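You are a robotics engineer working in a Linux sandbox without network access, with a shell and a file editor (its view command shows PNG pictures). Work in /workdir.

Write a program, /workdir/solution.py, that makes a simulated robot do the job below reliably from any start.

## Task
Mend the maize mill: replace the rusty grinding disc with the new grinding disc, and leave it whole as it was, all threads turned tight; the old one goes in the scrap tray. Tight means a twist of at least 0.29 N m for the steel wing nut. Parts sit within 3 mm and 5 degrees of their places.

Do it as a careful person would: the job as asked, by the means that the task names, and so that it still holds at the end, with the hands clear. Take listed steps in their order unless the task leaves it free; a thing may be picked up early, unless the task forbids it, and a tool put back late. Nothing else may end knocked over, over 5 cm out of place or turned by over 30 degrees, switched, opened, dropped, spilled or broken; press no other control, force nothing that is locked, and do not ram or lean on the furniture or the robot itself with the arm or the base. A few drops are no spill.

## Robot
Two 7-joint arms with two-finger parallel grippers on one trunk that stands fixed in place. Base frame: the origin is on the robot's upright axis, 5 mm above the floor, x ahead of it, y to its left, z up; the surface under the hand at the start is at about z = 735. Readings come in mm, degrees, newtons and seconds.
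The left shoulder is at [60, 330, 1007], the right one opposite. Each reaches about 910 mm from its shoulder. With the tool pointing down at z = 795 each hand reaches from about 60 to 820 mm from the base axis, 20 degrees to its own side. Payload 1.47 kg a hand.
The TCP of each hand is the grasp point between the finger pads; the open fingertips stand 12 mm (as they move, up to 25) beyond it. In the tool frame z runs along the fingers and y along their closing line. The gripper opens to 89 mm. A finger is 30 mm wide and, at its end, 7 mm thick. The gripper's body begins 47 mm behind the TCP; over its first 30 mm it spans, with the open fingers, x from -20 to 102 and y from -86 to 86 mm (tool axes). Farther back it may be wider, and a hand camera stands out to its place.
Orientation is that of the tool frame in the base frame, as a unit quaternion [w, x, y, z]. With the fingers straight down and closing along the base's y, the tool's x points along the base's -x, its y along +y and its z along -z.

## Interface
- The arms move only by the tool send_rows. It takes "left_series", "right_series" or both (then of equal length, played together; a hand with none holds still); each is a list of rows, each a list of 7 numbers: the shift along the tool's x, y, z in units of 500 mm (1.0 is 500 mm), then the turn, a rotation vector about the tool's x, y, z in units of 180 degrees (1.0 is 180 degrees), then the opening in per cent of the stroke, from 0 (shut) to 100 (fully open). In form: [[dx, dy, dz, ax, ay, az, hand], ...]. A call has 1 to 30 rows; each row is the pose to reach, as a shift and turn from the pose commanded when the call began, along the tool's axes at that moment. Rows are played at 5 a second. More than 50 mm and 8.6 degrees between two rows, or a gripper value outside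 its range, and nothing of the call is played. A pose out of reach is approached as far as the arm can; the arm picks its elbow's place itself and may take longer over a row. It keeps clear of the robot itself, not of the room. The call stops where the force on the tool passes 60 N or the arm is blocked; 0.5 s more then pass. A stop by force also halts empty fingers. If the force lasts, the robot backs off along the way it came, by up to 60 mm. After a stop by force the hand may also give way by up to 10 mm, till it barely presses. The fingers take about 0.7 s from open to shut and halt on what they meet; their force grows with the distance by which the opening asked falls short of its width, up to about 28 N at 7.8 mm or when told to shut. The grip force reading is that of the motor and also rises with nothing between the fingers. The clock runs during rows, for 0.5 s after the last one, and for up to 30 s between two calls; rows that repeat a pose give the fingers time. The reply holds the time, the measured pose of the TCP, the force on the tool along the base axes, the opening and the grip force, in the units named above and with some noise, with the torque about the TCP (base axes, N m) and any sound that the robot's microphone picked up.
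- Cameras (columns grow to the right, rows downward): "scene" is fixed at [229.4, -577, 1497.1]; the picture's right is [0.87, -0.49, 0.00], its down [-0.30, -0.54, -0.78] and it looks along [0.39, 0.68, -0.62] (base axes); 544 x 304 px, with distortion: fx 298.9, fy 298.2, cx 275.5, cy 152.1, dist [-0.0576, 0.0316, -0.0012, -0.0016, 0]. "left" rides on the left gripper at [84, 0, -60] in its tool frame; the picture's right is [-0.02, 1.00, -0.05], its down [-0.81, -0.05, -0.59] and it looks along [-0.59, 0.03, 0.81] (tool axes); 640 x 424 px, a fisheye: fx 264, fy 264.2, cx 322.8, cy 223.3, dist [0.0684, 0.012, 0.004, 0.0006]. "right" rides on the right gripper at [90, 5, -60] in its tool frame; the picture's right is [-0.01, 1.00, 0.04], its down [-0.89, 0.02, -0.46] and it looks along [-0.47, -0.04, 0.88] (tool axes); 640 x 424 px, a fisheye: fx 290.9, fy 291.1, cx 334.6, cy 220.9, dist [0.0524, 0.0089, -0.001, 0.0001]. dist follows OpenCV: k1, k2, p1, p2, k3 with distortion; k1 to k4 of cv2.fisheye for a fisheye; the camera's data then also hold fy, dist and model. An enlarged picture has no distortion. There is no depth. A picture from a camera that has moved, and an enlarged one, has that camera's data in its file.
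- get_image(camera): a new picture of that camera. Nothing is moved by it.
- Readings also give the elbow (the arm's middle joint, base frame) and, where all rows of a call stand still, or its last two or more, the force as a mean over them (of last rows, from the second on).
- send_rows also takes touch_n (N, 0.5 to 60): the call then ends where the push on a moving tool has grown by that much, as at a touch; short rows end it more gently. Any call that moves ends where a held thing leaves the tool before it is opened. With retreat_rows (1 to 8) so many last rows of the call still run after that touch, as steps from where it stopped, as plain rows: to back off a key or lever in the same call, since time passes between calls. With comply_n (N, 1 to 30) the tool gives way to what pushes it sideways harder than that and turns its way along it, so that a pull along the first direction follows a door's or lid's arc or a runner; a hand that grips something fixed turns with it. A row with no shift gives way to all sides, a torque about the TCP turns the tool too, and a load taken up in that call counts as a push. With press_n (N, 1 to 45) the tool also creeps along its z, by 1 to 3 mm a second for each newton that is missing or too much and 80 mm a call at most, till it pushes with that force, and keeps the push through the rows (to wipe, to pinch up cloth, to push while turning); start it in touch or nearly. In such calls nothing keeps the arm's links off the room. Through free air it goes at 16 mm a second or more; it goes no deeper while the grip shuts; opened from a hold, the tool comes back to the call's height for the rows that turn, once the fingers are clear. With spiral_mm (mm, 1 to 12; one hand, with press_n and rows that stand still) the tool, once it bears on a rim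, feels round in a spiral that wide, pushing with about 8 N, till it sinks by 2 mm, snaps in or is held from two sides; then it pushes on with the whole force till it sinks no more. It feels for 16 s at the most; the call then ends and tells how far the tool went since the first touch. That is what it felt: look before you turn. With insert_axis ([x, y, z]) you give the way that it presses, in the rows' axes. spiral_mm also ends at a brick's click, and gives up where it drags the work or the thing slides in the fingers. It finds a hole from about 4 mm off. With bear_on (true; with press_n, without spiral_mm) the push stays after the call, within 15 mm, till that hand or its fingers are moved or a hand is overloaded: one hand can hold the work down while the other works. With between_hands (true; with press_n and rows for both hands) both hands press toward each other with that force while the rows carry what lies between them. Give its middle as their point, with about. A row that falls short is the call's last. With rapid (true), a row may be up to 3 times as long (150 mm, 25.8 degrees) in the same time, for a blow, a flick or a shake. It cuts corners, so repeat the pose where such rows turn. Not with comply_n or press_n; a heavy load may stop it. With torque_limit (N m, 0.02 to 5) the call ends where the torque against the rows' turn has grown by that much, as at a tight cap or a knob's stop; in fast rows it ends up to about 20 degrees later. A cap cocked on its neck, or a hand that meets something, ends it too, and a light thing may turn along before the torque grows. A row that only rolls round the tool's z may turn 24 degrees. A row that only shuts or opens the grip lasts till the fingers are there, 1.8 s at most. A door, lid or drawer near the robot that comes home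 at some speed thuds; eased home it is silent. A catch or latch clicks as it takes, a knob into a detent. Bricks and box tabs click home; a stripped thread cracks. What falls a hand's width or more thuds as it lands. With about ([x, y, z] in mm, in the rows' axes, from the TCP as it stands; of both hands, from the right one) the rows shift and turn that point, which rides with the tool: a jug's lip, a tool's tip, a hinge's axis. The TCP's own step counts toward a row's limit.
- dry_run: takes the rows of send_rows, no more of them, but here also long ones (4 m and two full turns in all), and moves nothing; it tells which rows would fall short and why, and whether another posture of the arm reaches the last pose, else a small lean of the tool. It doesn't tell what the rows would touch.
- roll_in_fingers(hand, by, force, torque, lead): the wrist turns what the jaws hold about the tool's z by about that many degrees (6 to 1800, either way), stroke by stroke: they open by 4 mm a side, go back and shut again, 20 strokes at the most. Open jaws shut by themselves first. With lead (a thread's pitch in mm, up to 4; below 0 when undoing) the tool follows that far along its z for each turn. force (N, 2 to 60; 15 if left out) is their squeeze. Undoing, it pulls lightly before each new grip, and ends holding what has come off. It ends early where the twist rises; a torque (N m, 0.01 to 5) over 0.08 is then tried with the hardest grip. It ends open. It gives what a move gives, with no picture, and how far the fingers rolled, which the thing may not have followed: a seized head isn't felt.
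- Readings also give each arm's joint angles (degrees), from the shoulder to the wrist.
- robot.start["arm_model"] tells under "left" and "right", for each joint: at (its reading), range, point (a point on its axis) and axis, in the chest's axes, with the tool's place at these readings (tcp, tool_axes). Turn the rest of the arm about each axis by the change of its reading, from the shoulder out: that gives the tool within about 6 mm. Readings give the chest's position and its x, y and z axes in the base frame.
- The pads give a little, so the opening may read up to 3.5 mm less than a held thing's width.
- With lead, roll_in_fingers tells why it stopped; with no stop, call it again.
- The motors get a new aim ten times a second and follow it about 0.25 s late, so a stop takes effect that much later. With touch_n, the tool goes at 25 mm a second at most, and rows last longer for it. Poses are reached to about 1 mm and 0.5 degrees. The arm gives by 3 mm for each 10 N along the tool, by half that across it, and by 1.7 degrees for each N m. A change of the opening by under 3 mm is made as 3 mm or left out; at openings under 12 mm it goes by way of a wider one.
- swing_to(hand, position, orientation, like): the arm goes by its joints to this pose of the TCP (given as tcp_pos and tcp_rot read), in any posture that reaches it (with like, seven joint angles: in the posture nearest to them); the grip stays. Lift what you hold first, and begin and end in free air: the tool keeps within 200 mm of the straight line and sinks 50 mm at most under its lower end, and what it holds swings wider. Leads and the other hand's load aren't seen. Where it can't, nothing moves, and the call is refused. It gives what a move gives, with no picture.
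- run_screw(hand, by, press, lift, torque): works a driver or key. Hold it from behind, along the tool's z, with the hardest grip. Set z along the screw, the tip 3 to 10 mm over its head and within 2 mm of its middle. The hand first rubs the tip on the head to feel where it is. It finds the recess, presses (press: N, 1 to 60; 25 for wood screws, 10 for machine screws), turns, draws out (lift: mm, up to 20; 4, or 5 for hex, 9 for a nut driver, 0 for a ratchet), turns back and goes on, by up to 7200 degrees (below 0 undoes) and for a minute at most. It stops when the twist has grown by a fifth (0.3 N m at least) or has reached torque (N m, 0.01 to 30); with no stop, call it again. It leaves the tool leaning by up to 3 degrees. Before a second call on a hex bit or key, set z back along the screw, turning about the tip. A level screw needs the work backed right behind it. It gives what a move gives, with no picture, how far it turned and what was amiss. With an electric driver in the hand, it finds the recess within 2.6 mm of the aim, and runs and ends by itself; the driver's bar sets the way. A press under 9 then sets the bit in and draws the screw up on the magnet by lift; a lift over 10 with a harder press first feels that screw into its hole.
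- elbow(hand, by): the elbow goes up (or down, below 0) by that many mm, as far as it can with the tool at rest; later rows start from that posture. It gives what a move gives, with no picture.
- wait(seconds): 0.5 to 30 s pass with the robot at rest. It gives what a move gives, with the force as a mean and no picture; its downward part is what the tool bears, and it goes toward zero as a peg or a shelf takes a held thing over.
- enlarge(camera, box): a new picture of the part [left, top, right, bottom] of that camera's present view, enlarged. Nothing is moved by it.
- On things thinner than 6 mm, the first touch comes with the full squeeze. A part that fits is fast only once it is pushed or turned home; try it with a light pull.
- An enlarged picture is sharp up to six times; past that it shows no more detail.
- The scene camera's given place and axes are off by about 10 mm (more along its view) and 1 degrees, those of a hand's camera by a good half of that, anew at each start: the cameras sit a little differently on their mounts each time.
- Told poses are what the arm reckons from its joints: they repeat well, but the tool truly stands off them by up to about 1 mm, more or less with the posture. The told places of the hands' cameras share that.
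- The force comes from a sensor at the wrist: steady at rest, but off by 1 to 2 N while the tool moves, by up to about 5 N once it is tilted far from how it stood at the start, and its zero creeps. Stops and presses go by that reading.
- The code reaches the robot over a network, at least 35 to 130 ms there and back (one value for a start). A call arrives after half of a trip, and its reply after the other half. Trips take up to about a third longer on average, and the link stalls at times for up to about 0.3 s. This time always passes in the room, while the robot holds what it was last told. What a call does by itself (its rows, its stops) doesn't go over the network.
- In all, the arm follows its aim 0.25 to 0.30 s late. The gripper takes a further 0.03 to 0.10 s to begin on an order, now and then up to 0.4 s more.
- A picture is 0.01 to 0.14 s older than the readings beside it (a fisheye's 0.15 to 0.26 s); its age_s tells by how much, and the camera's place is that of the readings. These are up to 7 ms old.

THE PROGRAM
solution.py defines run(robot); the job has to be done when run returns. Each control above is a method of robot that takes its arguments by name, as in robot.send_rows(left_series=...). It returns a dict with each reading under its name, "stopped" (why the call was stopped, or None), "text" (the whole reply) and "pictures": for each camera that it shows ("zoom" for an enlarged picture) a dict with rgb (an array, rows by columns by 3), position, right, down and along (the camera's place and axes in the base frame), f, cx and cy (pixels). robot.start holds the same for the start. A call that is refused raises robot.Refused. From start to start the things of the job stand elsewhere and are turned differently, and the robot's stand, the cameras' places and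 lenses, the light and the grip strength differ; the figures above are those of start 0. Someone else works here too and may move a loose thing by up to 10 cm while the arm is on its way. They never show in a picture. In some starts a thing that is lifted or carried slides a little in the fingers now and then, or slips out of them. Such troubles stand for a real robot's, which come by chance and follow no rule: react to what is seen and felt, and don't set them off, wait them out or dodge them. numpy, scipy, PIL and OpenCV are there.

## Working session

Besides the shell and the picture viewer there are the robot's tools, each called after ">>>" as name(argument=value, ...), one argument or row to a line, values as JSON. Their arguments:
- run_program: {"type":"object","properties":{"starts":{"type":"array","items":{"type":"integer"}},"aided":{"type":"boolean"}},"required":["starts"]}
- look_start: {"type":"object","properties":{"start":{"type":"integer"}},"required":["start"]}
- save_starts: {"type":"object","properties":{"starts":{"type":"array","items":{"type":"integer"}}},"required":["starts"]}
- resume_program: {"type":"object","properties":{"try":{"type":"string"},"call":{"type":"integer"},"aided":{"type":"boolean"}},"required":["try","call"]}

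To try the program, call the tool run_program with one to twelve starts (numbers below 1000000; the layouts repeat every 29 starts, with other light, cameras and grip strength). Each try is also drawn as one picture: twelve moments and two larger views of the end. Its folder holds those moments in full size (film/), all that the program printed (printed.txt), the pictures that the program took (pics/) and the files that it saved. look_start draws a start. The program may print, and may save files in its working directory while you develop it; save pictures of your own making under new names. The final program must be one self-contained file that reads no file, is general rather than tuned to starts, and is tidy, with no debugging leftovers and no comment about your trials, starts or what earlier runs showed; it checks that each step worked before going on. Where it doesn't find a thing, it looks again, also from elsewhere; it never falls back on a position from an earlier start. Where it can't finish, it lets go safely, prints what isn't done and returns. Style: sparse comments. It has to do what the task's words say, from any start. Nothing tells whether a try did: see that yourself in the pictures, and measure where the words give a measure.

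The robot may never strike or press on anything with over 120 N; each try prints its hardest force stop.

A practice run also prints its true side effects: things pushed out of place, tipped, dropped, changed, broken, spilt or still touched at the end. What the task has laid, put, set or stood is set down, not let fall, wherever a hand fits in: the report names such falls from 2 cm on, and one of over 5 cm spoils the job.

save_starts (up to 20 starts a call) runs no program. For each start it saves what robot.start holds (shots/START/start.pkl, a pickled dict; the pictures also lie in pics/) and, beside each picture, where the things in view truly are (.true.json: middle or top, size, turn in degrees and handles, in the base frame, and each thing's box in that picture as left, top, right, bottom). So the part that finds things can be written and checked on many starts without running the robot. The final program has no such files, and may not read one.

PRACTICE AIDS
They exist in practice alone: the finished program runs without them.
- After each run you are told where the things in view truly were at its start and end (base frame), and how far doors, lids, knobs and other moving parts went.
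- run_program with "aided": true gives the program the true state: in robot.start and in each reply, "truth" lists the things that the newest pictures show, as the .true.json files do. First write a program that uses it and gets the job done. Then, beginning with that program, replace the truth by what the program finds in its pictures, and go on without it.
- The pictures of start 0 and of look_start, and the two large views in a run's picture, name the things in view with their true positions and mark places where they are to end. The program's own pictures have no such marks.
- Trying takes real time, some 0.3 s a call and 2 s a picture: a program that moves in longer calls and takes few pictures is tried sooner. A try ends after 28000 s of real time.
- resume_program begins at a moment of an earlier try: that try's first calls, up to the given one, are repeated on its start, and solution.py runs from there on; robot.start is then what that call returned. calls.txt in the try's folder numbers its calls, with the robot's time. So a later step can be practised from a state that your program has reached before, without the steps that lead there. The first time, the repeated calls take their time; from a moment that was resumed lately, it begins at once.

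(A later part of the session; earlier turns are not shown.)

```bash
cd /workdir && cat src/d_models.py src/e_table.py src/f_hand.py
```

```text
# ---------------------------------------------------------------- the parts

STUD_X, STUD_TOP, PIN_TOP = 68., 176.8, 142.8
DISC_SEAT, CUP_SEAT, BRIDGE_SEAT, NUT_SEAT = 111.85, 133.85, 140., 162.
PITCH, THREAD_LENGTH = 1.25, 8.8
MILL_TOP, TRAY_SIZE, TRAY_FLOOR = 196.3, 150., 4.
BOARD = [(x, y, 20.) for x in (-56, 56) for y in (-190, 88)]


def finger_shape():
    s = Shape(1.5)
    s.line((-15, .13, -4), (-15, .13, -32))
    s.line((-11, .13, -.6), (11, .13, -.6))
    s.line((16, 7.03, -4), (16, 7.03, -12))
    s.line((8, 14, -14), (8, 14, -34))
    s.spacing = .4
    s.line((14.8, 2.7, -.65), (14.8, 6.3, -.65))
    s.box((-15, 15), (.3, 6.8), (-45, -1), False)
    s.box((-7.5, 7.5), (6, 13.5), (-70, -12), False)
    return s


def mill_shape():
    s = Shape()
    s.cone(44.95, 106.9, 44.95, 111.75)
    s.cone(48, 99.9, 48, 106.9)
    for side in (-1, 1):
        s.box((side * 40, side * 79.3), (-11.4, 11.4), (96, 103.6))
        s.cone(9.35, 103.6, 9.35, BRIDGE_SEAT, side * STUD_X)
        s.cone(3.95, BRIDGE_SEAT, 3.95, 175.5, side * STUD_X)
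        s.circle(3, STUD_TOP, side * STUD_X)
    s.box((-7, 7), (-7, 7), (111.75, 130.1))
    s.cone(4.8, 130.1, 4.8, 141)
    s.circle(3.6, PIN_TOP)
    return s


def disc_shape():
    s = Shape()
    s.cone(44.95, 0, 44.95, 5)
    s.cone(17, 6.5, 17, 22)
    for a in range(45, 360, 90):
        for y in (-1.7, 1.7):
            s.line(rot_z(a) @ (19, y, 7.8), rot_z(a) @ (40.5, y, 7.8))
    s.spacing = .6
    for z in (0, 22):
        s.loop([rot_z(a) @ (7.5, 7.5, z) for a in range(0, 360, 90)])
    return s


def cup_shape():
    s = Shape(1.)
    s.cone(11.93, 0, 11.93, 15.75)
    s.cone(11.93, 15.75, 6, 18.4, rims=(False, False))
    s.circle(11.93, 9.85)
    s.circle(5.4, 0)
    return s


def bridge_shape():
    s = Shape()
    for side in (-1, 1):
        s.cone(11.88, 0, 11.88, 22, side * STUD_X)
        for z in (0, 22):
            s.circle(4.5, z, side * STUD_X)
        for z in (14.1, 20.8):
            s.line((-60, side * 10.83, z), (60, side * 10.83, z))
    s.box((-62, 62), (-10.83, 10.83), (14.1, 20.8), False)
    s.cone(10.9, 22, 9, 29.2)
    s.cone(3.9, 29.2, 3.9, 40.8, rims=(False, False))
    s.box((-15.6, 15.6), (-2.85, 2.85), (40.8, 56.3))
    return s


def nut_shape():
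    s = Shape(1.)
    s.cone(9.5, 0, 7.55, 11)
    for z in (0, 11):
        s.circle(4.4, z)
    wing = (8.5, .3), (20.6, 10.7), (19.9, 19.5), (13, 19.6), (6.9, 10.4)
    for side in (-1, 1):
        s.prism([(side * r, -1.83, z) for r, z in wing], vec(0, 3.66, 0))
    return s


def tray_shape():
    s, h = Shape(), TRAY_SIZE / 2
    for a in range(0, 360, 90):
        s.prism([rot_z(a) @ (x, y, 0) for x, y in ((h - 4, -h), (h, -h), (h, h), (h - 4, h))], 34 * UP, False)
    s.box((-h, h), (-h, h), (0, TRAY_FLOOR - 1), False)
    return s


FINGER, MILL, DISC, CUP = finger_shape(), mill_shape(), disc_shape(), cup_shape()
BRIDGE, NUT, TRAY = bridge_shape(), nut_shape(), tray_shape()


def stack_shape(*layers):
    """The mill with parts on its axis, each given as (shape, height)."""
    s = Shape()
    for shape, z in ((MILL, 0),) + layers:
        s.edge(shape.points + z * UP, shape.tangents)
        s.cones += [(x, r0, z0 + z, r1, z1 + z) for x, r0, z0, r1, z1 in shape.cones]
        s.hulls += [corners + z * UP for corners in shape.hulls]
        s.solids += [np.c_[p[:, :3], p[:, 3] - z * p[:, 2]] for p in shape.solids]
    return s


WHOLE_MILL = stack_shape((DISC, DISC_SEAT), (CUP, CUP_SEAT), (BRIDGE, BRIDGE_SEAT))


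# ---------------------------------------------------------------- the table and what stands on it

CORNER, EXTENT = vec(200, -660), vec(800, 1440)
CELL, TALLEST, TABLE_GUESS = 4., 304, 738.
OFF_TABLE = 1.  # stands in height maps for the space before the front edge


def level_grid(cell, z):
    x, y = np.meshgrid(*(c + np.arange(0, e, cell) for c, e in zip(CORNER, EXTENT)), indexing='ij')
    return np.stack([x, y, np.full(x.shape, z)], -1)


def table_pixels(view, table):
    """Mask of the pixels that show bare table: its usual colour, and free of edges."""
    spots = view.project(level_grid(16, table)[5:40, 12:70].reshape(-1, 3))
    spots = spots[view.inside(spots)]
    if len(spots) < 20:
        return np.zeros(view.rgb.shape[:2], np.float32)
    smooth = cv2.GaussianBlur(view.rgb.astype(np.float32), (0, 0), 1) + 5
    shares = smooth / smooth.sum(2, keepdims=True)
    colours = sample(shares, spots)
    usual = np.median(colours, 0)
    for radius in (.1, .05, .03):
        weights = np.exp(-np.sum((colours - usual) ** 2, 1) / radius ** 2) + 1e-12
        usual = weights @ colours / weights.sum()
    off = np.linalg.norm(shares - usual, axis=2)
    slope = np.linalg.norm(np.gradient(np.log(smooth + 35), axis=(0, 1)), axis=(0, 3))
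    labels, n = ndimage.label(ndimage.binary_opening((off < .07) & (slope < .04), iterations=2))
    index = np.arange(1, n + 1)
    good = (ndimage.mean(off, labels, index) < .035) & (np.bincount(labels.ravel())[1:] > 2500)
    return np.r_[False, good][labels].astype(np.float32)


def peaks(values, cell, apart, count):
    """Table positions of the highest local maxima of a map."""
    values, found = values.copy(), []
    for _ in range(count):
        i, j = np.unravel_index(values.argmax(), values.shape)
        if values[i, j] <= 0:
            break
        found.append(CORNER + cell * vec(i, j))
        cv2.circle(values, (int(j), int(i)), int(apart / cell), 0, -1)
    return found


def spot_response(image, inner, outer):
    """Mean within the inner radius less the mean in a ring around it (in cells)."""
    n = int(outer[1]) + 1
    r = np.hypot(*np.mgrid[-n:n + 1, -n:n + 1])
    core, ring = r <= inner, (r >= outer[0]) & (r <= outer[1])
    return cv2.filter2D(image.astype(np.float32), -1, core / core.sum() - ring / ring.sum())


def find_tray(views, table, sizes):
    """The red square that the views agree on, or None."""
    grid = level_grid(3, table + 20)
    red, other = np.zeros((2,) + grid.shape[:2], np.float32)
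    for view in views:
        image = np.log(cv2.GaussianBlur(view.rgb.astype(np.float32), (0, 0), .8) + 12)
        pixels = view.project(grid)
        seen = view.inside(pixels) & (np.linalg.norm(grid - view.camera.p, axis=2) < 2 * (view.camera.p[2] - table))
        for item in [*view.carried, *view.fingers()]:
            seen[seen] = ~item.hides(view.camera.p, grid[seen], -3)
        redness = sample(image[..., 0] - image[..., 1], pixels)
        is_red = redness > np.median(redness[seen & (grid[..., 0] > 250)]) + .3
        red += seen & is_red
        other += seen & ~is_red
    evidence = np.sign(red - 2 * other)
    best = None
    for size in sizes:
        n = int(size / 3)
        cells = np.dstack([*np.mgrid[-n:n + 1, -n:n + 1], np.zeros((2 * n + 1,) * 2)]) * 3
        for yaw in range(0, 90, 5):
            r = np.abs(cells @ rot_z(yaw)).max(2) - size / 2
            inside, ring = np.clip(.5 - r / 3, 0, 1), (r > 1.5) & (r < 15)
            response = cv2.filter2D(evidence, -1, inside / inside.sum() - ring / ring.sum()) * (grid[..., 0] > 300) / 2
            at = np.unravel_index(response.argmax(), response.shape)
            if best is None or response[at] > best.score:
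                best = Item(TRAY, upright(grid[at] - 20 * UP, yaw), size / TRAY_SIZE)
                best.score = float(response[at])
    return best if best.score > .55 else None


class TableMap:
    """What may be occupied above the table: all that no view shows against bare table."""

    def __init__(self, views, table):
        self.table, self.views = table, views
        self.masks = [table_pixels(view, table) for view in views]

    def heights(self):
        grid = level_grid(CELL, self.table)
        footprint = ndimage.binary_opening(self.occupied(level_grid(CELL / 2, self.table + 4)), iterations=2)
        in_front = np.logical_and.accumulate(footprint[::2, ::2] | (grid[..., 0] < 250)) & (grid[..., 0] < 380)
        below = footprint[::2, ::2] & ~ndimage.binary_dilation(in_front, iterations=2)
        overhang = ndimage.binary_dilation(below, iterations=5)
        heights = OFF_TABLE * in_front.astype(np.float32)
        for z in range(4, TALLEST, 8):
            below[below] = self.occupied(grid[below] + z * UP)
            heights[below] = z + 4
            below = ndimage.binary_dilation(below) & overhang
        return heights

    def occupied(self, points):
        result = np.ones(points.shape[:-1], bool)
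        for view, mask in zip(self.views, self.masks):
            if result.any():
                pixels = view.project(points[result])
                result[result] = ~(view.inside(pixels) & (sample(mask, pixels) > .5))
        return result

    def spots(self, height, inner, outer, count):
        """Places where something of about this size stands free at this height."""
        response = spot_response(self.occupied(level_grid(2, self.table + height)), inner / 2, vec(*outer) / 2)
        return peaks(response - .3, 2, 2 * inner + 10, count)


def paint(heights, corners, value, grow=0):
    """Set a height map to a value under these points."""
    outline = cv2.convexHull(np.round(16 * (corners[:, 1::-1] - CORNER[::-1]) / CELL).astype(np.int32))
    cv2.fillConvexPoly(heights, outline, float(value), shift=4)
    if grow:
        cv2.polylines(heights, [outline], True, float(value), int(2 * grow / CELL), shift=4)


class Relief:
    """Heights of all that stands on the table, grown by several margins."""
    WEIGHTS = {4: 6., 12: 1.5, 20: .4, 28: .15}

    def __init__(self, table, clutter, items):
        self.table, self.grown = table, {}
        known = np.zeros_like(clutter)
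        for corners in sorted((i.world(h) for i in items for h in i.shape.hulls), key=lambda c: c[:, 2].max()):
            paint(known, corners, corners[:, 2].max() - table)
        self.heights = np.maximum(clutter, known)
        for margin in self.WEIGHTS:
            n = int(margin / CELL)
            grown = cv2.dilate(self.heights, (np.hypot(*np.mgrid[-n:n + 1, -n:n + 1]) < n + .5).astype(np.uint8))
            self.grown[margin] = table + np.where(grown > 0, grown + min(margin, 20), 0)

    def depths(self, points, margin):
        """How far each point lies under the grown relief."""
        i, j = np.clip(np.round((points[:, :2] - CORNER) / CELL), 0, EXTENT / CELL - 1).astype(int).T
        return self.grown[margin][i, j] - points[:, 2]

    def crowding(self, points):
        return sum(w * np.clip(self.depths(points, m) / 10, 0, 2).sum() for m, w in self.WEIGHTS.items())

    def room(self, above=0):
        """Distance from each cell to the nearest thing higher than this."""
        return CELL * ndimage.distance_transform_edt(np.pad(self.heights <= above, 1))[1:-1, 1:-1]


# ---------------------------------------------------------------- parts and hands

class Kind(NamedTuple):
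    shape: Shape
    height: float
    symmetry: int  # 0 if round
    guide: float  # top of the stud or pin that it goes over
    grip: tuple  # standing: width, height of the fingertips, tool yaw against the part (None for any)
    fallen_grip: tuple  # closing along its x: width, place on its axis
    rests: tuple  # its directions that may point down on a level top


WING_NUT = Kind(NUT, 19.6, 180, STUD_TOP, (41.6, 7., 90), (41.6, 13.), ((0, 0, -1), (0, .985, .175), (0, 0, 1)))
CROSS_BAR = Kind(BRIDGE, 56.3, 180, STUD_TOP, (5.7, 42., 0), (31.2, 49.), ((0, 0, -1), (0, 1, 0)))
THRUST_CUP = Kind(CUP, 18.4, 0, PIN_TOP, (23.9, 4.2, None), (23.9, 9.), ((0, 0, -1), (0, 1, 0), (0, 0, 1)))
GRINDING_DISC = Kind(DISC, 22., 90, PIN_TOP, (34., 11.5, None), None, ((0, 0, -1), (0, 0, 1)))


def grip_pose(middle, floor, width, yaw, pitch):
    """Tool pose with the pads at the middle and the lowest corner of the fingertips at the floor's height."""
    R, tip = tool_rotation(yaw) @ rot([0, pitch, 0]), tip_reach(width)
    low = -np.sign(R[2, 0])
    contact = R @ (low * min(abs(pitch) / 2.7, 11), 0, tip - 5)
    return Pose(middle - contact, R).at_height(floor - (R @ (low * 15, 0, tip))[2])


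def tipping(down):
    """The least turn that makes this direction point down."""
    axis = np.cross(down, -UP) + (1e-6, 0, 0)
    return rot(unit(axis) * np.degrees(np.arccos(np.clip(-unit(down)[2], -1, 1))))


class Part(Item):
    """place is one of 'mill', 'hand', 'table' and 'lost'."""

    def __init__(self, name, kind, mill, seat):
        super().__init__(kind.shape, Pose(mill.world(seat), mill.pose.R), mill.scale)
        self.name, self.kind, self.seat, self.place = name, kind, self.pose, 'mill'
        self.guide_top = mill.world(kind.guide * UP)[2]
        self.radius = np.linalg.norm(kind.shape.points[:, :2], axis=1).max() * self.scale

    @property
    def fallen(self):
        return self.pose.tilt > 45

    @property
    def width(self):
        return (self.kind.fallen_grip if self.fallen else self.kind.grip)[0] * self.scale

    def grip_yaws(self):
        across = 90 if self.fallen else self.kind.grip[2]
        return np.arange(0, 360, 15) if across is None else self.pose.yaw + across + vec(0, 180)

    def grip(self, yaw, pitch):
        yaw = min(self.grip_yaws(), key=lambda a: abs(wrap(a - yaw)))
        middle = self.world((self.kind.fallen_grip if self.fallen else self.kind.grip)[1] * UP)
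        return grip_pose(middle, self.corners()[:, 2].min() + 2 if self.fallen else middle[2], self.width, yaw, pitch)

    def laid(self, R, spot):
        """Its pose with this rotation when its middle is over the spot and it just touches it."""
        turned = self.guess(Pose(R=R))
        return Pose(spot - turned.world(self.kind.height / 2 * UP), R).at_height(spot[2] - turned.corners()[:, 2].min())

    def settled(self, pose, floor):
        """Where it comes to rest when let go at this pose."""
        downs = [pose.R @ (vec(*down) * (1, side, 1)) for down in self.kind.rests for side in (1, -1)]
        middle = pose(self.scale * self.kind.height / 2 * UP)
        return self.laid(tipping(min(downs, key=lambda d: d[2])) @ pose.R, vec(*middle[:2], floor))

    def turned(self, pose):
        """The pose at all yaws that look different."""
        period = 360 if 45 < pose.tilt < 135 else self.kind.symmetry or 1
        middle = Pose(pose(self.scale * self.kind.height / 2 * UP))
        step = 10 if self.kind is CROSS_BAR else 18
        return [middle * Pose(R=rot_z(wrap(a, period))) * middle.inv() * pose for a in range(0, period, step)]

    def seats(self):
        step = {WING_NUT: 30, GRINDING_DISC: 90}.get(self.kind, 360)
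        return [self.seat * Pose(R=rot_z(a)) for a in range(0, 360, step)]


class Hand(Arm):
    """An arm with its camera. in_hand is the held part's pose in the tool frame."""

    def __init__(self, robot, side):
        super().__init__(robot, side)
        self.mount = np.zeros(6)
        self.first = View(robot.start['pictures'][side], self.pose, self.width, self.mount)
        self.held = self.in_hand = self.held_width = None

    def view(self, picture):
        view = View(picture, None, self.width, self.mount)
        view.tool = view.told * self.first.told.inv() * self.first.tool
        if self.held:
            view.carried = [self.held.guess(view.tool * self.in_hand)]
        return view

    def look(self):
        return self.view(self.robot.get_image(camera=self.side)['pictures'][self.side])

    def zoom(self, points, margin):
        points = (np.reshape(points, (-1, 1, 3)) + margin * np.r_[np.eye(3), -np.eye(3)]).reshape(-1, 3)
        at = self.first.project((self.first.tool * self.pose.inv())(points))
        half = np.clip(np.ptp(at, axis=0).max() / 2, 53, 190)
        middle = np.clip((at.min(0) + at.max(0)) / 2, half, self.first.size - half)
        box = [int(v) for v in np.r_[middle - half, middle + half]]
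        return self.view(self.robot.enlarge(camera=self.side, box=box)['pictures']['zoom'])

    def finger_views(self):
        views = []
        for opening in (10, 45, STROKE):
            self.move(opening, hold=1)
            views.append(self.zoom(self.pose([(0, side * self.width / 2, 5) for side in (-1, 1)]), 28))
        return views

    def body(self, pose, opening):
        """Points on the underside of the arm and what it holds."""
        points = [pose(hand_outline(round(opening))), self.forearm(pose)]
        if self.held:
            points.append((pose * self.in_hand)(self.held.shape.points[::3] * self.held.scale))
        return np.vstack(points)

    def effort(self, pose, opening, relief, slack=10):
        """How awkward it is to work at this pose; infinite where it can't be done."""
        turn = abs(self.wrist_turn(pose))
        if turn > 163 or min(self.slack(pose.raised(45)), self.slack(pose) - 4) < slack or self.cramped(pose):
            return np.inf
        points = np.vstack([pose(hand_outline(round(opening))), self.forearm(pose)])
        if np.any(points[:, 2] < relief.table + np.where(np.linalg.norm(points - pose.p, axis=1) > 65, 10, .5)):
            return np.inf
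        return relief.crowding(points) + turn / 50 + max(turn - 140, 0) / 2 + (180 - pose.tilt) ** 2 / 6

    def check_hold(self):
        if self.held and (self.width < 2.5 or 'left the tool' in (self.stopped or '')):
            part, self.held = self.held, None
            part.pose, part.place = self.pose * self.in_hand, 'lost'
            raise Trouble(f'the {part.name} slipped out of the fingers')
        if self.held and abs(self.width - self.held_width) > 2.5:
            self.held_width = self.width
            raise Trouble(f'the {self.held.name} has shifted in the fingers')

    def inspect(self, around=()):
        """See how the held part lies in the fingers."""
        self.check_hold()
        part = self.held
        view = self.zoom(part.guess(self.pose * self.in_hand).corners(), 8)
        play = 4, .7, 3, 1.5, 6, 3 * bool(part.kind.symmetry)
        found = fit([part.guess(view.tool * self.in_hand, play, view.tool.R)], [view], (4, 2.5, 1.5, 1), around)
        if found.score < GOOD_FIT:
            pads = Pose([0, 0, tip_reach(self.width) - 5])
            slides = [pads * Pose([x, 0, z], rot([0, a, 0])) * pads.inv()
                      for x in (-5, 0, 5) for z in (0, 5) for a in (-24, -12, 0, 12, 24)]
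            guesses = [part.guess(view.tool * slide * self.in_hand, play, view.tool.R) for slide in slides]
            found = max(found, best_fit(guesses, [view], (5, 3), around), key=lambda g: g.score)
        part.score = found.score
        if found.score > POOR_FIT:
            self.in_hand = view.tool.inv() * found.pose
        part.pose = view.tool * self.in_hand
        return view
```

```bash
cd /workdir && cat src/g_bench.py src/h_nuts.py
```

```text
# ---------------------------------------------------------------- finding things and moving among them

class Bench:
    SURVEY_HEIGHT = 1130.

    def __init__(self, robot):
        self.left, self.right = Hand(robot, 'left'), Hand(robot, 'right')
        self.table, self.clutter = TABLE_GUESS, None
        self.mill, self.tray, self.parts = None, None, []

    def standing(self):
        return [item for item in (self.mill, self.tray) if item] + [p for p in self.parts if p.place in ('mill', 'table')]

    def relief(self, without=None):
        return Relief(self.table, self.clutter, [item for item in self.standing() if item is not without])

    def overview(self, hand, *stations):
        """Pictures from high up, at stations given as x, y and turn of the wrist."""
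        views = []
        for x, y, turn in stations:
            goal = hand.over([x, y, self.SURVEY_HEIGHT], turn)
            if self.clutter is None:
                hand.swing(goal)
            else:
                self.travel(hand, goal, STROKE)
            views.append(hand.look())
        return views

    def rest_pose(self, hand):
        return hand.over([380, 420 * hand.sign, self.SURVEY_HEIGHT], 0)

    def find_mill(self, views):
        spots = TableMap(views, self.table).spots(105, 42, (62, 72), 14)
        guesses = [Item(WHOLE_MILL, upright([*p, self.table], 0), 1., (15, 15, 8, 0, 0, 8, .05)) for p in spots]
        found = max((fit([g], views, (16, 10, 6, 4)) for g in guesses), key=lambda g: g.score, default=None)
        return found if found and found.score > .3 else None

    def survey(self):
        """Calibrate the cameras, map the table and measure the mill; gives the wide pictures."""
        left, right = self.left, self.right
        if self.clutter is not None:
            self.travel(left, self.rest_pose(left))
        self.clutter, self.parts = None, []
        views = [right.first, *self.overview(right, (560, -230, 140))]
        calibrate_on_fingers(views + right.finger_views())
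        views += self.overview(right, (560, -260, -100))
        right.swing(self.rest_pose(right))
        own = [left.first, *self.overview(left, (560, 380, -150))]
        fingers = left.finger_views()
        own += self.overview(left, (580, 330, 90), (540, 120, 25))
        calibrate_on_fingers(own[:3] + fingers)
        mill = self.find_mill(views + own)
        if mill is None:
            own += self.overview(left, (560, 0, -60), (500, 200, -130), (620, 220, 130))
            mill = self.find_mill(views + own)
        if mill is None:
            raise Trouble('the mill was not found')
        self.mill, self.table = mill, mill.pose.p[2]
        self.clutter = TableMap(views + own, self.table).heights()
        self.feel_table(left)
        close = []
        for turn in (-140, -55, 30, 120):
            self.travel(left, left.over(mill.world(MILL_TOP * UP) + 55 * UP, turn), STROKE)
            close.append(left.zoom(mill.corners(), 5))
            own.append(left.look())
        mill.pose, mill.play[2] = mill.pose.at_height(self.table), .15
        fit([mill], close + own + fingers, (8, 5, 3, 2, 1.5, 1), calibrate=True)
        if mill.score < .35:
            raise Trouble('the mill could not be measured')
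        fit([mill.guess(play=(1, 1, 1))], views, (6, 4, 3), calibrate=True)
        self.mill = Item(MILL, mill.pose, mill.scale)
        return views + own

    def feel_table(self, hand):
        spot = self.free_spots(25)[0]
        touch = hand.over(spot + tip_reach(20) * UP, 0)
        self.travel(hand, touch.raised(20), 20)
        if hand.move(touch.raised(-14), step=2, touch_n=4):
            raise Trouble('the table was not felt')
        self.table = hand.pose.p[2] - tip_reach(hand.width)
        hand.move(touch.raised(40))

    def map_clutter(self, table_map):
        """Heights of all that has no model of its own."""
        self.clutter = table_map.heights()
        for item in self.standing():
            if item is not self.mill and item.pose.p[2] < self.table + 20:
                paint(self.clutter, item.corners(), 0, 10)
        least, most = np.zeros_like(self.clutter), np.full_like(self.clutter, TALLEST)
        paint(least, self.mill.world(BOARD), BOARD[0][2])
        paint(most, self.mill.corners(), 96 * self.mill.scale, 28)
        self.clutter = self.clutter.clip(least, most)

    def free_spots(self, radius, hands=None, count=1):
        """Bare places in easy reach, the best first."""
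        relief, grid = self.relief(), level_grid(CELL, self.table)
        merit = 1000 + 6 * np.minimum(relief.room() - radius, 50) + 2 * np.minimum(relief.room(62), 150)
        merit += 3 * np.minimum(CELL * ndimage.distance_transform_edt(self.clutter != OFF_TABLE), 160)
        merit -= .3 * np.linalg.norm(grid - self.mill.pose.p, axis=2)
        for hand in hands or [self.left]:
            distance = np.linalg.norm((grid - hand.shoulder)[..., :2], axis=2)
            merit -= 4 * np.maximum(np.abs(distance - 490) - 130, 0)
        spots = peaks(merit * (relief.room() > radius + 10), CELL, 40, count)
        if not spots:
            raise Trouble('there is no room on the table')
        return [vec(*p, self.table) for p in spots]

    def travel(self, hand, goal, opening=None):
        """Up, across above everything on the way, and down; by feel where things are near."""
        relief = self.relief()
        widest = max(hand.width, opening or 0)
        step = 30 if hand.held else 45

        def lift(poses, margin):
            return max(0, *(relief.depths(hand.body(hand.leaned(p), widest), margin).max() for p in poses))

        def run(*stations):
            legs = zip((hand.aim,) + stations, stations)
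            path = [hand.leaned(p) for a, b in legs for p in hand.between(a, b, step)]
            done = hand.slack(path[-1]) > 5 and hand.move(*path, *([opening] if opening else []), hold=1)
            hand.check_hold()
            return done

        def cross(to):
            cruise = max(hand.aim.p[2], to.p[2])
            for _ in range(2):
                cruise += lift([p.at_height(cruise) for p in hand.between(hand.aim, to, 14, 8)], 20)
            return run(hand.aim.at_height(cruise), to.at_height(cruise))

        for _ in range(3):
            if hand.wound_up:
                neutral = hand.shoulder + rot_z(hand.bearing(goal.p)) @ (490, 0, 0)
                if cross(hand.over(neutral, hand.wrist_turn(goal)).at_height(self.SURVEY_HEIGHT)):
                    hand.swing(hand.aim)
            if cross(goal):
                hand.raise_elbow()
                clear = goal.at_height(min(goal.p[2] + lift([goal], 12), max(hand.aim.p[2], goal.p[2])))
                if run(clear) and (clear.p[2] < goal.p[2] + .5 or hand.move(hand.leaned(goal), step=5, hold=1, touch_n=5)):
                    return
            hand.check_hold()
            back = hand.aim.shifted(rot_z(hand.bearing(hand.aim.p)) @ (-60, 0, 0))
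            hand.move(back if hand.stretched and not lift([back], 12) else hand.aim.raised(15))
            hand.raise_elbow()
        raise Trouble(f'the {hand.side} hand could not get to its place')

    def observe(self, hand, part):
        """Look closely at a part that should be near its last place; False if it isn't."""
        mounted = part.place == 'mill'
        view = hand.zoom(part.corners(), 8 if mounted else 15)
        around = [item for item in self.standing() if item is not part]
        shift, tilt = .7 if mounted else 10, 5 * part.fallen
        play = shift, shift, 3 if mounted else 1, tilt, tilt, 20 * bool(part.kind.symmetry or part.fallen)
        poses = [part.pose] if mounted and part.kind is CROSS_BAR else part.turned(part.pose)
        found = best_fit([part.guess(p, play) for p in poses], [view], (5, 3) if mounted else (10, 6, 3), around)
        part.score = found.score
        if found.score > POOR_FIT:
            part.pose = found.pose
        return found.score > POOR_FIT

    def hover(self, hand, point, turns=range(-120, 121, 40)):
        """Take the open hand above a point, as low as is safe."""
        relief, poses = self.relief(), []
        for turn in turns:
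            pose = hand.over(point + 75 * UP, turn)
            poses.append(pose.raised(max(0, relief.depths(hand.body(hand.leaned(pose), STROKE), 20).max())))
        self.travel(hand, min(poses, key=lambda p: p.p[2] + abs(hand.wrist_turn(p)) / 20), STROKE)

    def views_of(self, hand, point, distance):
        stations = []
        for turn in (-120, 0, 120):
            out = point - rot_z(hand.middle_yaw(point) + turn) @ (distance, 0, 0) - hand.shoulder
            stations.append((*(hand.shoulder[:2] + unit(out[:2]) * np.clip(np.hypot(*out[:2]), 360, 600)), turn))
        return self.overview(hand, *stations)

    def strangers(self, views, near):
        """Places on the table where something stands that is not known, the nearest first."""
        grid = level_grid(CELL, self.table)
        seen = sum(view.inside(view.project(grid), 10) for view in views) >= 2
        unknown = TableMap(views, self.table).occupied(grid + 5 * UP) & seen & (self.relief().room() > 6)
        labels, n = ndimage.label(ndimage.binary_opening(unknown))
        spots = [grid[labels == k].mean(0) for k in range(1, n + 1) if np.sum(labels == k) < 1500]
        return sorted(spots, key=lambda p: np.linalg.norm(p - near))[:6]

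    def identify(self, hand, part, spot):
        """Look for the part, on any of its faces, at a spot on a level top."""
        try:
            self.hover(hand, spot + 20 * UP)
        except Trouble:
            return False
        view = hand.zoom(spot + 10 * UP, part.radius + 22)
        guesses = []
        for down in part.kind.rests:
            pose = part.laid(tipping(vec(*down)), spot)
            play = 12, 12, 1, 5 * down[1], 5 * down[1], 20 * bool(part.kind.symmetry or down[1])
            guesses += [part.guess(p, play) for p in part.turned(pose)]
        found = best_fit(guesses, [view], (12, 7, 4), self.standing())
        part.score = found.score
        if found.score > POOR_FIT:
            part.pose, part.place = found.pose, 'table'
        return found.score > POOR_FIT

    def on_guide(self, hand, part):
        """Look for the part anywhere along its pin or stud."""
        self.hover(hand, part.seat.at_height(part.guide_top).p + 10 * UP)
        poses = [p for z in np.arange(part.seat.p[2], part.guide_top + 1, 4.5) for p in
                 ([part.seat.at_height(z)] if part.kind is CROSS_BAR else part.turned(part.seat.at_height(z)))]
        view = hand.zoom([part.guess(p).corners() for p in (poses[0], poses[-1])], 8)
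        play = 1, 1, 3, 2, 2, 15 * bool(part.kind.symmetry)
        found = best_fit([part.guess(p, play) for p in poses], [view], (4, 3), self.standing())
        part.score = found.score
        if found.score > GOOD_FIT:
            part.pose, part.place = found.pose, 'mill'
        return found.score > GOOD_FIT

    def floor_under(self, point):
        in_tray = np.abs(self.tray.local(point)[:2]).max() < TRAY_SIZE / 2
        return vec(*point[:2], self.table + TRAY_FLOOR * in_tray)

    def search(self, hand, part):
        """Look where the part was last, then round that place, then from farther off."""
        part.place, last = 'lost', self.floor_under(part.world(part.kind.height / 2 * UP))
        if self.on_guide(hand, part) if np.hypot(*(last - part.seat.p)[:2]) < 50 else self.identify(hand, part, last):
            return
        views, tried = [], []
        for distance in (60, 200):
            views += self.views_of(hand, last, distance)
            for spot in self.strangers(views, last):
                if all(np.linalg.norm(spot - other) > 8 for other in tried) and self.identify(hand, part, spot):
                    return
                tried.append(spot)
        raise Trouble(f'the {part.name} was not found')

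    def look_for_tray(self, hand):
        """Find the tray anew from above."""
        views = []
        for turn in (0, -110, 110):
            back = rot_z(hand.middle_yaw(self.tray.pose.p) + turn) @ (45, 0, 0)
            self.travel(hand, hand.over(self.tray.pose.p + back + 280 * UP, turn))
            views.append(hand.look())
            found = find_tray(views, self.table, [self.tray.scale * TRAY_SIZE])
            if found:
                moved, self.tray = np.linalg.norm(found.pose.p - self.tray.pose.p), found
                if moved < 12:
                    return
        if not found:
            raise Trouble('the scrap tray was not found')


# ---------------------------------------------------------------- turning wing nuts

class Stroke:
    """A turn of a nut on its stud. It is held by the wing tips while it runs free, by the flats where it is tight."""

    def __init__(self, hand, nut, start, sweep, flats=False):
        self.hand, self.nut, self.sweep = hand, nut, sweep
        self.axis = Pose(nut.pose.p)
        self.width, tips = nut.scale * (vec(3.7, 14.4) if flats else vec(*nut.kind.grip[:2]))
        for self.lean in range(0, 20, 2):
            lean = rot_z(-sweep / 2) @ hand.outward(self.axis.p) * self.lean
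            R = tool_rotation(hand.middle_yaw(self.axis.p) + start, lean)
            pads = tips + 5 + self.lean * (.12 if flats else .25)
            self.grip = Pose(pads * UP - R[:, 2] * (tip_reach(self.width) - 5), R)
            if hand.slack(self.at(0).at_height(nut.guide_top + 35)) > 8:
                break

    @classmethod
    def running(cls, hand, nut, way, window):
        """The next stroke within the half turn of the wrist around this window."""
        at = wrap(way * (nut.pose.yaw + 90 - hand.middle_yaw(nut.pose.p) - window) + 15, 180) - 15
        stroke = cls(hand, nut, window + way * at, way * (90 - at))
        return cls(hand, nut, window + way * at, -way * at) if stroke.lean and at < -15 else stroke

    @classmethod
    def strong(cls, hand, nut, sweep, relief):
        starts = wrap(nut.pose.yaw - hand.middle_yaw(nut.pose.p) + vec(0, 180))
        strokes = [cls(hand, nut, a, sweep, True) for a in starts if max(abs(a), abs(a + sweep)) < 160]
        return min(strokes, key=lambda s: sum(hand.effort(s.at(a), 56, relief, -99) for a in (0, sweep / 2, sweep)))

    def at(self, angle):
        return self.axis * upright(PITCH * angle / 360 * UP, angle) * self.grip

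    def swing_back(self):
        """Open and go round the nut to where this stroke begins."""
        hand, start = self.hand, self.at(0)
        level = [] if self.lean else [Pose(start.p, tool_rotation(split_rotation(hand.aim.R)[0]))]
        upright_now = hand.aim.tilt > 178
        return hand.move(self.nut.width + 14, *level, start, turn=22.5 if level and upright_now else 8, hold=1)

    def shut(self):
        """Grip the nut; fingertips that catch the end of the stud are eased up off it."""
        hand = self.hand
        hand.jaws(0)
        for _ in range(3):
            if self.width + 1.5 < hand.width < 10:
                self.grip = self.grip.raised(1)
                hand.move(self.at(0), hold=1)
        return abs(hand.width - self.width) < 2.5

    def turn(self, speed, **options):
        """False if the turn was stopped or the grip gave way."""
        hand, nut = self.hand, self.nut
        speed = min(speed, 8) if self.lean else speed
        angles = np.linspace(0, self.sweep, int(np.ceil(abs(self.sweep) / speed - 1e-6)) + 1)[1:]
        done = hand.play([self.at(a) for a in [*angles, self.sweep]], **options)
        angle = self.sweep if done else self.angle()
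        nut.pose = upright(self.axis.p + PITCH * angle / 360 * UP, nut.pose.yaw + angle)
        return done and abs(hand.width - self.width) < 2.5

    def angle(self):
        return self.sweep / 2 + wrap(heading((self.hand.pose.R @ self.grip.R.T)[:, 0]) - self.sweep / 2)

    def twist(self):
        """Torque on the tool about the stud."""
        hand = self.hand
        return hand.moment[2] + np.cross(hand.pose.p - self.axis.p, hand.force)[2] / 1000
```

```bash
cd /workdir && cat src/i_job.py
```

```text
# ---------------------------------------------------------------- the job

class Job(Bench):
    TIGHT = .45

    def find_everything(self):
        views = self.survey()
        mill = self.mill
        self.nuts = [Part(name + ' wing nut', WING_NUT, mill, (x, 0, NUT_SEAT))
                     for name, x in (('near', -STUD_X), ('far', STUD_X))]
        self.bridge = Part('bridge', CROSS_BAR, mill, BRIDGE_SEAT * UP)
        self.cup = Part('brass cup', THRUST_CUP, mill, CUP_SEAT * UP)
        self.old, self.new = (Part(name + ' disc', GRINDING_DISC, mill, DISC_SEAT * UP) for name in ('rusty', 'new'))
        self.parts = [*self.nuts, self.bridge, self.cup, self.old, self.new]
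        self.new.place = 'lost'
        for reach, side, turn in ((620, 120, 50), (480, 300, -50), (640, 380, 110)):
            self.tray = find_tray(views, self.table, range(132, 170, 6))
            table_map = TableMap(views, self.table)
            if self.tray and self.find_new_disc(table_map):
                return self.map_clutter(table_map)
            self.travel(self.left, self.rest_pose(self.left))
            for hand in (self.right, self.left):
                views += self.overview(hand, (reach, side * hand.sign, turn))
                self.travel(hand, self.rest_pose(hand))
        raise Trouble(f'the {"new disc" if self.tray else "scrap tray"} was not found')

    def find_new_disc(self, table_map):
        guesses = [self.new.guess(upright([*p, self.table], 0), (10, 10)) for p in table_map.spots(4, 42, (52, 60), 8)]
        ranked = sorted((fit([g], table_map.views, (10, 6, 3)) for g in guesses), key=lambda g: -g.score)
        return any(self.identify(self.left, self.new, g.pose.p) for g in ranked[:2] if g.score > .2)

    # ---- picking up and setting down

    def choose_grip(self, hand, part, goals):
        """Yaw and pitch of the handiest grip that also lets the part be put at one of the goals."""
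        relief, opening = self.relief(part), part.width + 18
        best, least = None, np.inf
        for pitch in sorted(range(-49, 50, 7), key=abs):
            for yaw in part.grip_yaws():
                grip = part.grip(yaw, pitch)
                effort = hand.effort(grip, opening, relief)
                if effort < least:
                    effort += min(hand.effort(goal * part.pose.inv() * grip, opening, relief) for goal in goals)
                if effort < least:
                    best, least = (yaw, pitch), effort
        if best is None:
            raise Trouble(f'the {part.name} is out of reach')
        return best

    def choose_goal(self, hand, *choices):
        """The handiest pose for the held part, from the first of these lists that has one."""
        relief = self.relief()
        for goals in choices:
            efforts = [hand.effort(goal * hand.in_hand.inv(), hand.width + 14, relief, 3) for goal in goals]
            if min(efforts) < np.inf:
                return goals[int(np.argmin(efforts))]
        raise Trouble(f'the {hand.held.name} cannot be put in place as it is held')

    def take(self, hand, part, goals):
        for _ in range(3):
            expected, (yaw, pitch) = part.pose, self.choose_grip(hand, part, goals)
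            self.travel(hand, part.grip(yaw, pitch).raised(38), part.width + 18)
            if not self.observe(hand, part):
                part.place = 'lost'
                raise Trouble(f'the {part.name} is not where it was')
            if np.linalg.norm(part.pose.p - expected.p) < 8 and abs(wrap(part.pose.yaw - expected.yaw)) < 10:
                break
        grip = part.grip(yaw, pitch)
        hand.settle(grip.raised(24), .8)
        if not hand.move(grip, step=5, hold=1, touch_n=5) and hand.pose.p[2] > grip.p[2] + 2:
            hand.move(grip.raised(38))
            raise Trouble(f'the fingers met something on their way to the {part.name}')
        if abs(hand.jaws(0) - part.width) > 2.5:
            hand.move(part.width + 18, grip.raised(38), step=15)
            raise Trouble(f'the fingers missed the {part.name}')
        self.lift(hand, part)

    def lift(self, hand, part):
        """Draw the gripped part up clear of its place, pulling harder if it sits tight."""
        start = hand.pose
        clear = hand.aim.at_height(start.p[2] + (part.guide_top + 10 - part.pose.p[2] if part.place == 'mill' else 25))
        for pull in (0,) if part.kind is WING_NUT else (0, 12, 24):
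            hand.move(clear.raised(pull), step=6, hold=1)
            if hand.pose.p[2] > clear.p[2] - 4 or hand.width < part.width - 3:
                hand.held, hand.held_width, hand.in_hand, part.place = part, part.width, start.inv() * part.pose, 'hand'
                return hand.inspect(self.standing())
        hand.move(start, hand.width + 14, start.raised(38), step=10)
        raise Trouble(f'the {part.name} did not come free')

    def release(self, hand, pose, place):
        part, hand.held = hand.held, None
        part.pose, part.place = pose, place
        hand.move(hand.width + 14, hand.aim.raised(38), step=15, hold=1)
        if not self.observe(hand, part):
            part.place = 'lost'
            raise Trouble(f'the {part.name} is not seen where it was put')

    def set_down(self, hand, floor, *choices):
        part, goal = hand.held, self.choose_goal(hand, *choices)
        self.travel(hand, goal.raised(40) * hand.in_hand.inv())
        hand.inspect(self.standing())
        hand.settle(goal.raised(38) * hand.in_hand.inv(), 1.5)

        def finger_gap():
            return hand.pose(hand_outline(round(hand.width)))[:, 2].min() - floor

        def gap():
            return min(finger_gap(), part.guess(hand.pose * hand.in_hand).corners()[:, 2].min() - floor)

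        if hand.move(hand.aim.raised(6 - gap()), step=5, touch_n=4):
            hand.move(hand.aim.raised(.5 - finger_gap()), step=2, touch_n=4)
        hand.check_hold()
        if gap() > 4 and part.score > POOR_FIT:
            paint(self.clutter, part.guess(goal).corners(), gap() * (floor == self.table))
            hand.move(hand.aim.raised(25), step=10)
            raise Trouble(f'the {part.name} did not come to rest where it should')
        self.release(hand, part.settled(hand.pose * hand.in_hand, floor), 'table')

    def parking(self, part, R=np.eye(3)):
        """For each of the best free spots, the poses in which the part may be put there."""
        spots = self.free_spots(part.radius, [self.left, self.right] if part is self.old else None, 12)
        return [[part.laid(rot_z(yaw) @ R, spot + 5 * UP) for yaw in range(0, 360, 30)] for spot in spots]

    def park(self, hand):
        """Set the held part down: upright if that can be done, else on another face, else as it hangs."""
        part = hand.held
        hanging = Pose(R=DOWN) * hand.in_hand
        ways = np.eye(3), part.settled(hanging, self.table).R, hanging.R
        self.set_down(hand, self.table, *(goals for R in ways for goals in self.parking(part, R)))

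    def stand_up(self, hand, part):
        """Lay a fallen part where there is room, take it there from aslant and set it down a quarter turn on."""
        if not part.kind.fallen_grip:
            raise Trouble(f'the {part.name} lies upside down')
        relief = self.relief(part)

        def effort(place):
            return sum(hand.effort(grip_pose(place.p, self.table + 2, part.width, place.yaw + 180, pitch),
                                   part.width + 18, relief) for pitch in (-28, 0, 50))

        place = min((upright(spot, hand.bearing(spot) + a) for spot in self.free_spots(part.radius, count=20)
                     for a in (-120, -90, 90, 120)), key=effort)
        level = rot_z(-part.pose.yaw) @ part.pose.R
        across = place.R @ rot_z(-90 if level[1, 2] > 0 else 90) @ level
        for R, height in ((across, 5), (rot(place.R @ (0, -78, 0)) @ across, 9)):
            goals = [part.laid(R, place.p + height * UP)]
            self.take(hand, part, goals)
            self.set_down(hand, self.table, goals)

    def make_ready(self, hand, part):
        """See to it that the hand is empty and the part is found and upright."""
        if hand.held:
            self.park(hand)
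        if part.place == 'lost':
            self.search(hand, part)
        for _ in range(3):
            if part.fallen:
                self.stand_up(hand, part)

    # ---- taking apart

    def remove(self, part):
        hand = self.left
        self.make_ready(hand, part)
        if part.place == 'mill':
            if part.kind is WING_NUT:
                self.unscrew(hand, part)
            else:
                self.take(hand, part, self.parking(part)[0])
            self.park(hand)

    def in_tray(self, part):
        room = self.tray.scale * TRAY_SIZE / 2 - part.radius + 4
        return part.place == 'table' and np.abs(self.tray.pose.inv()(part.pose.p)[:2]).max() < room

    def scrap(self, part):
        hand = self.right
        self.travel(self.left, self.rest_pose(self.left))

        def goals():
            return [self.tray.pose * upright(TRAY_FLOOR * UP, a) for a in range(0, 360, 15)]

        self.make_ready(hand, part)
        if not self.in_tray(part):
            self.take(hand, part, goals())
            self.look_for_tray(hand)
            self.set_down(hand, self.table + TRAY_FLOOR, goals())
        self.look_for_tray(hand)
        if not self.in_tray(part):
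            raise Trouble(f'the {part.name} is not in the scrap tray')
        self.travel(hand, self.rest_pose(hand))

    # ---- putting together

    def aim_over_seat(self, hand, goal):
        """Line the held part up above its seat, seeing it and the mill in the same pictures."""
        part = hand.held
        above = goal.at_height(part.guide_top + 6)
        hand.inspect(self.standing())
        hand.settle(above * hand.in_hand.inv(), 1)
        views = [hand.inspect(self.standing()), hand.look()]
        layers = [(p.shape, self.mill.local(p.seat.p)[2]) for p in self.parts if p.place == 'mill' and p not in self.nuts]
        mill = fit([Item(stack_shape(*layers), self.mill.pose, self.mill.scale, (1.5, 1.5, .7, 0, 0, .5))],
                   views, (3, 2, 1.2), [part])
        hand.settle(mill.pose * self.mill.pose.inv() * above * hand.in_hand.inv(), .3)

    def insert(self, hand, depth):
        """Lower the held part over its pin or studs till its foot is at this height."""
        part = hand.held
        goal = self.choose_goal(hand, part.seats())
        self.travel(hand, goal.at_height(part.guide_top + 20) * hand.in_hand.inv())

        def missing():
            hand.check_hold()
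            return (hand.pose * hand.in_hand).p[2] - depth

        for push in (10, 20, 35):
            self.aim_over_seat(hand, goal)
            for _ in range(3):
                hand.move(hand.aim.raised(-missing() - 4), step=3, touch_n=5)
                if missing() < 1.5:
                    return
                hand.move(hold=3, press_n=push, spiral_mm=3, insert_axis=[float(v) for v in -hand.aim.R[2]])
            hand.move(hand.aim.raised(part.guide_top + 15 - depth - missing()), step=6, hold=1)
        raise Trouble(f'the {part.name} did not go onto its seat')

    def seated(self, part):
        return part.place == 'mill' and np.linalg.norm(part.pose.p - part.seat.p) < 2.5

    def install(self, part):
        hand = self.left
        self.make_ready(hand, part)
        if not self.seated(part):
            self.take(hand, part, part.seats())
            self.insert(hand, part.seat.p[2])
            self.release(hand, part.seat, 'mill')
        if not self.seated(part):
            raise Trouble(f'the {part.name} does not sit right')

    # ---- the wing nuts

    def reach_nut(self, hand, nut, plan):
        """See how the nut stands, plan a stroke for it and lower the open fingers around it."""
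        turn = np.clip(hand.wrist_turn(hand.aim), -60, 60)
        self.travel(hand, hand.over(nut.pose.p + 70 * UP, turn), nut.width + 14)
        if not self.observe(hand, nut):
            nut.place = 'lost'
            raise Trouble(f'the {nut.name} is not seen on its stud')
        stroke = plan()
        self.travel(hand, stroke.at(0).raised(35))
        hand.settle(stroke.at(0).raised(18), .6)
        if not hand.move(stroke.at(0), step=5, hold=1, touch_n=5):
            hand.move(hand.aim.raised(30), step=15)
            raise Trouble(f'the fingers met something on their way to the {nut.name}')
        return stroke

    def leave_nut(self, hand, nut):
        hand.move(nut.width + 14, hand.aim.raised(30), step=15)

    def run_nut(self, hand, nut, way):
        """Strokes on the wing tips for as long as the nut runs free; yields after each."""
        relief = self.relief(nut)
        window = min((0, -60, 60), key=lambda middle: abs(middle) / 3 + sum(
            relief.crowding(hand.body(hand.over(nut.pose.p + 30 * UP, middle + a), 56)) for a in range(-90, 91, 30)))
        stroke = self.reach_nut(hand, nut, lambda: Stroke.running(hand, nut, way, window))
        while stroke.shut() and stroke.turn(22.5, torque_limit=.14):
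            yield
            stroke = Stroke.running(hand, nut, way, window)
            if not -2.5 < nut.pose.p[2] - nut.seat.p[2] < THREAD_LENGTH + 4 or not stroke.swing_back():
                break
        self.leave_nut(hand, nut)

    def unscrew(self, hand, nut):
        stroke = self.reach_nut(hand, nut, lambda: Stroke.strong(hand, nut, 60, self.relief(nut)))
        if stroke.shut():
            stroke.turn(5)
        self.leave_nut(hand, nut)
        for _ in self.run_nut(hand, nut, 1):
            if nut.pose.p[2] > nut.seat.p[2] + .75 * THREAD_LENGTH:
                rest, height = hand.aim, hand.pose.p[2]
                hand.move(rest.at_height(height + 5), hold=3)
                if hand.pose.p[2] > height + 3:
                    nut.pose = nut.pose.raised(hand.pose.p[2] - height)
                    return self.lift(hand, nut)
                hand.move(rest)
        raise Trouble(f'the {nut.name} did not come off')

    def screw_on(self, nut):
        hand = self.left
        self.make_ready(hand, nut)
        thread_top = nut.seat.p[2] + THREAD_LENGTH * nut.scale
        if nut.place != 'mill' or nut.pose.p[2] > thread_top + 2.5:
            self.take(hand, nut, nut.seats())
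            self.insert(hand, thread_top)
            held = hand.pose * hand.in_hand
            self.release(hand, upright(held.p, held.yaw), 'mill')
        for _ in self.run_nut(hand, nut, -1):
            pass
        self.tighten(nut)

    def tighten(self, nut):
        hand = self.left
        for _ in range(4):
            stroke = self.reach_nut(hand, nut, lambda: Stroke.strong(hand, nut, -70, self.relief(nut)))
            if nut.pose.p[2] > nut.seat.p[2] + 1.8:
                break
            hand.move(hold=3)
            zero, twist = stroke.twist(), 0
            if stroke.shut() and not stroke.turn(3, torque_limit=.22):
                for angle in np.arange(stroke.angle(), stroke.sweep - 10, -1.5):
                    hand.move(stroke.at(angle), hold=2)
                    twist = stroke.twist() - zero
                    if twist > self.TIGHT:
                        break
            self.leave_nut(hand, nut)
            if twist > self.TIGHT:
                return print(f'The {nut.name} is tight at {twist:.2f} N m.')
        self.leave_nut(hand, nut)
        raise Trouble(f'the {nut.name} did not get tight')

    # ---- the whole

    def attempt(self, step, *args):
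        for tries_left in reversed(range(6)):
            try:
                return step(*args)
            except Trouble as trouble:
                if not tries_left:
                    raise
                print(f'Trying again: {trouble}.')

    def steps(self):
        return [*((f'take off the {p.name}', self.remove, p) for p in (*self.nuts, self.bridge, self.cup, self.old)),
                (f'put the {self.old.name} in the scrap tray', self.scrap, self.old),
                *((f'put on the {p.name}', self.install, p) for p in (self.new, self.cup, self.bridge)),
                *((f'screw on the {p.name}', self.screw_on, p) for p in self.nuts),
                (f'go over the {self.nuts[0].name} again', self.tighten, self.nuts[0])]

    def withdraw(self, hand):
        if hand.held:
            self.park(hand)
        if not hand.opening:
            hand.jaws(hand.width + 14)
        if self.clutter is None:
            hand.swing(self.rest_pose(hand))
        else:
            self.travel(hand, self.rest_pose(hand))

    def mend(self):
        """Do the job; gives what is left undone."""
        undone = ['replace the disc']
        try:
            self.attempt(self.find_everything)
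            steps = self.steps()
            undone = [name for name, _, _ in steps]
            for name, step, part in steps:
                self.attempt(step, part)
                undone.remove(name)
        except Exception as trouble:
            print(f'Giving up: {trouble}.')
        return undone


def run(robot):
    job = Job(robot)
    undone = job.mend()
    for hand in (job.left, job.right):
        try:
            job.attempt(job.withdraw, hand)
        except (Trouble, robot.Refused):
            undone.append(f'take the {hand.side} hand away')
    print(f'Not done: {"; ".join(undone)}.' if undone else 'The mill is mended.')
```

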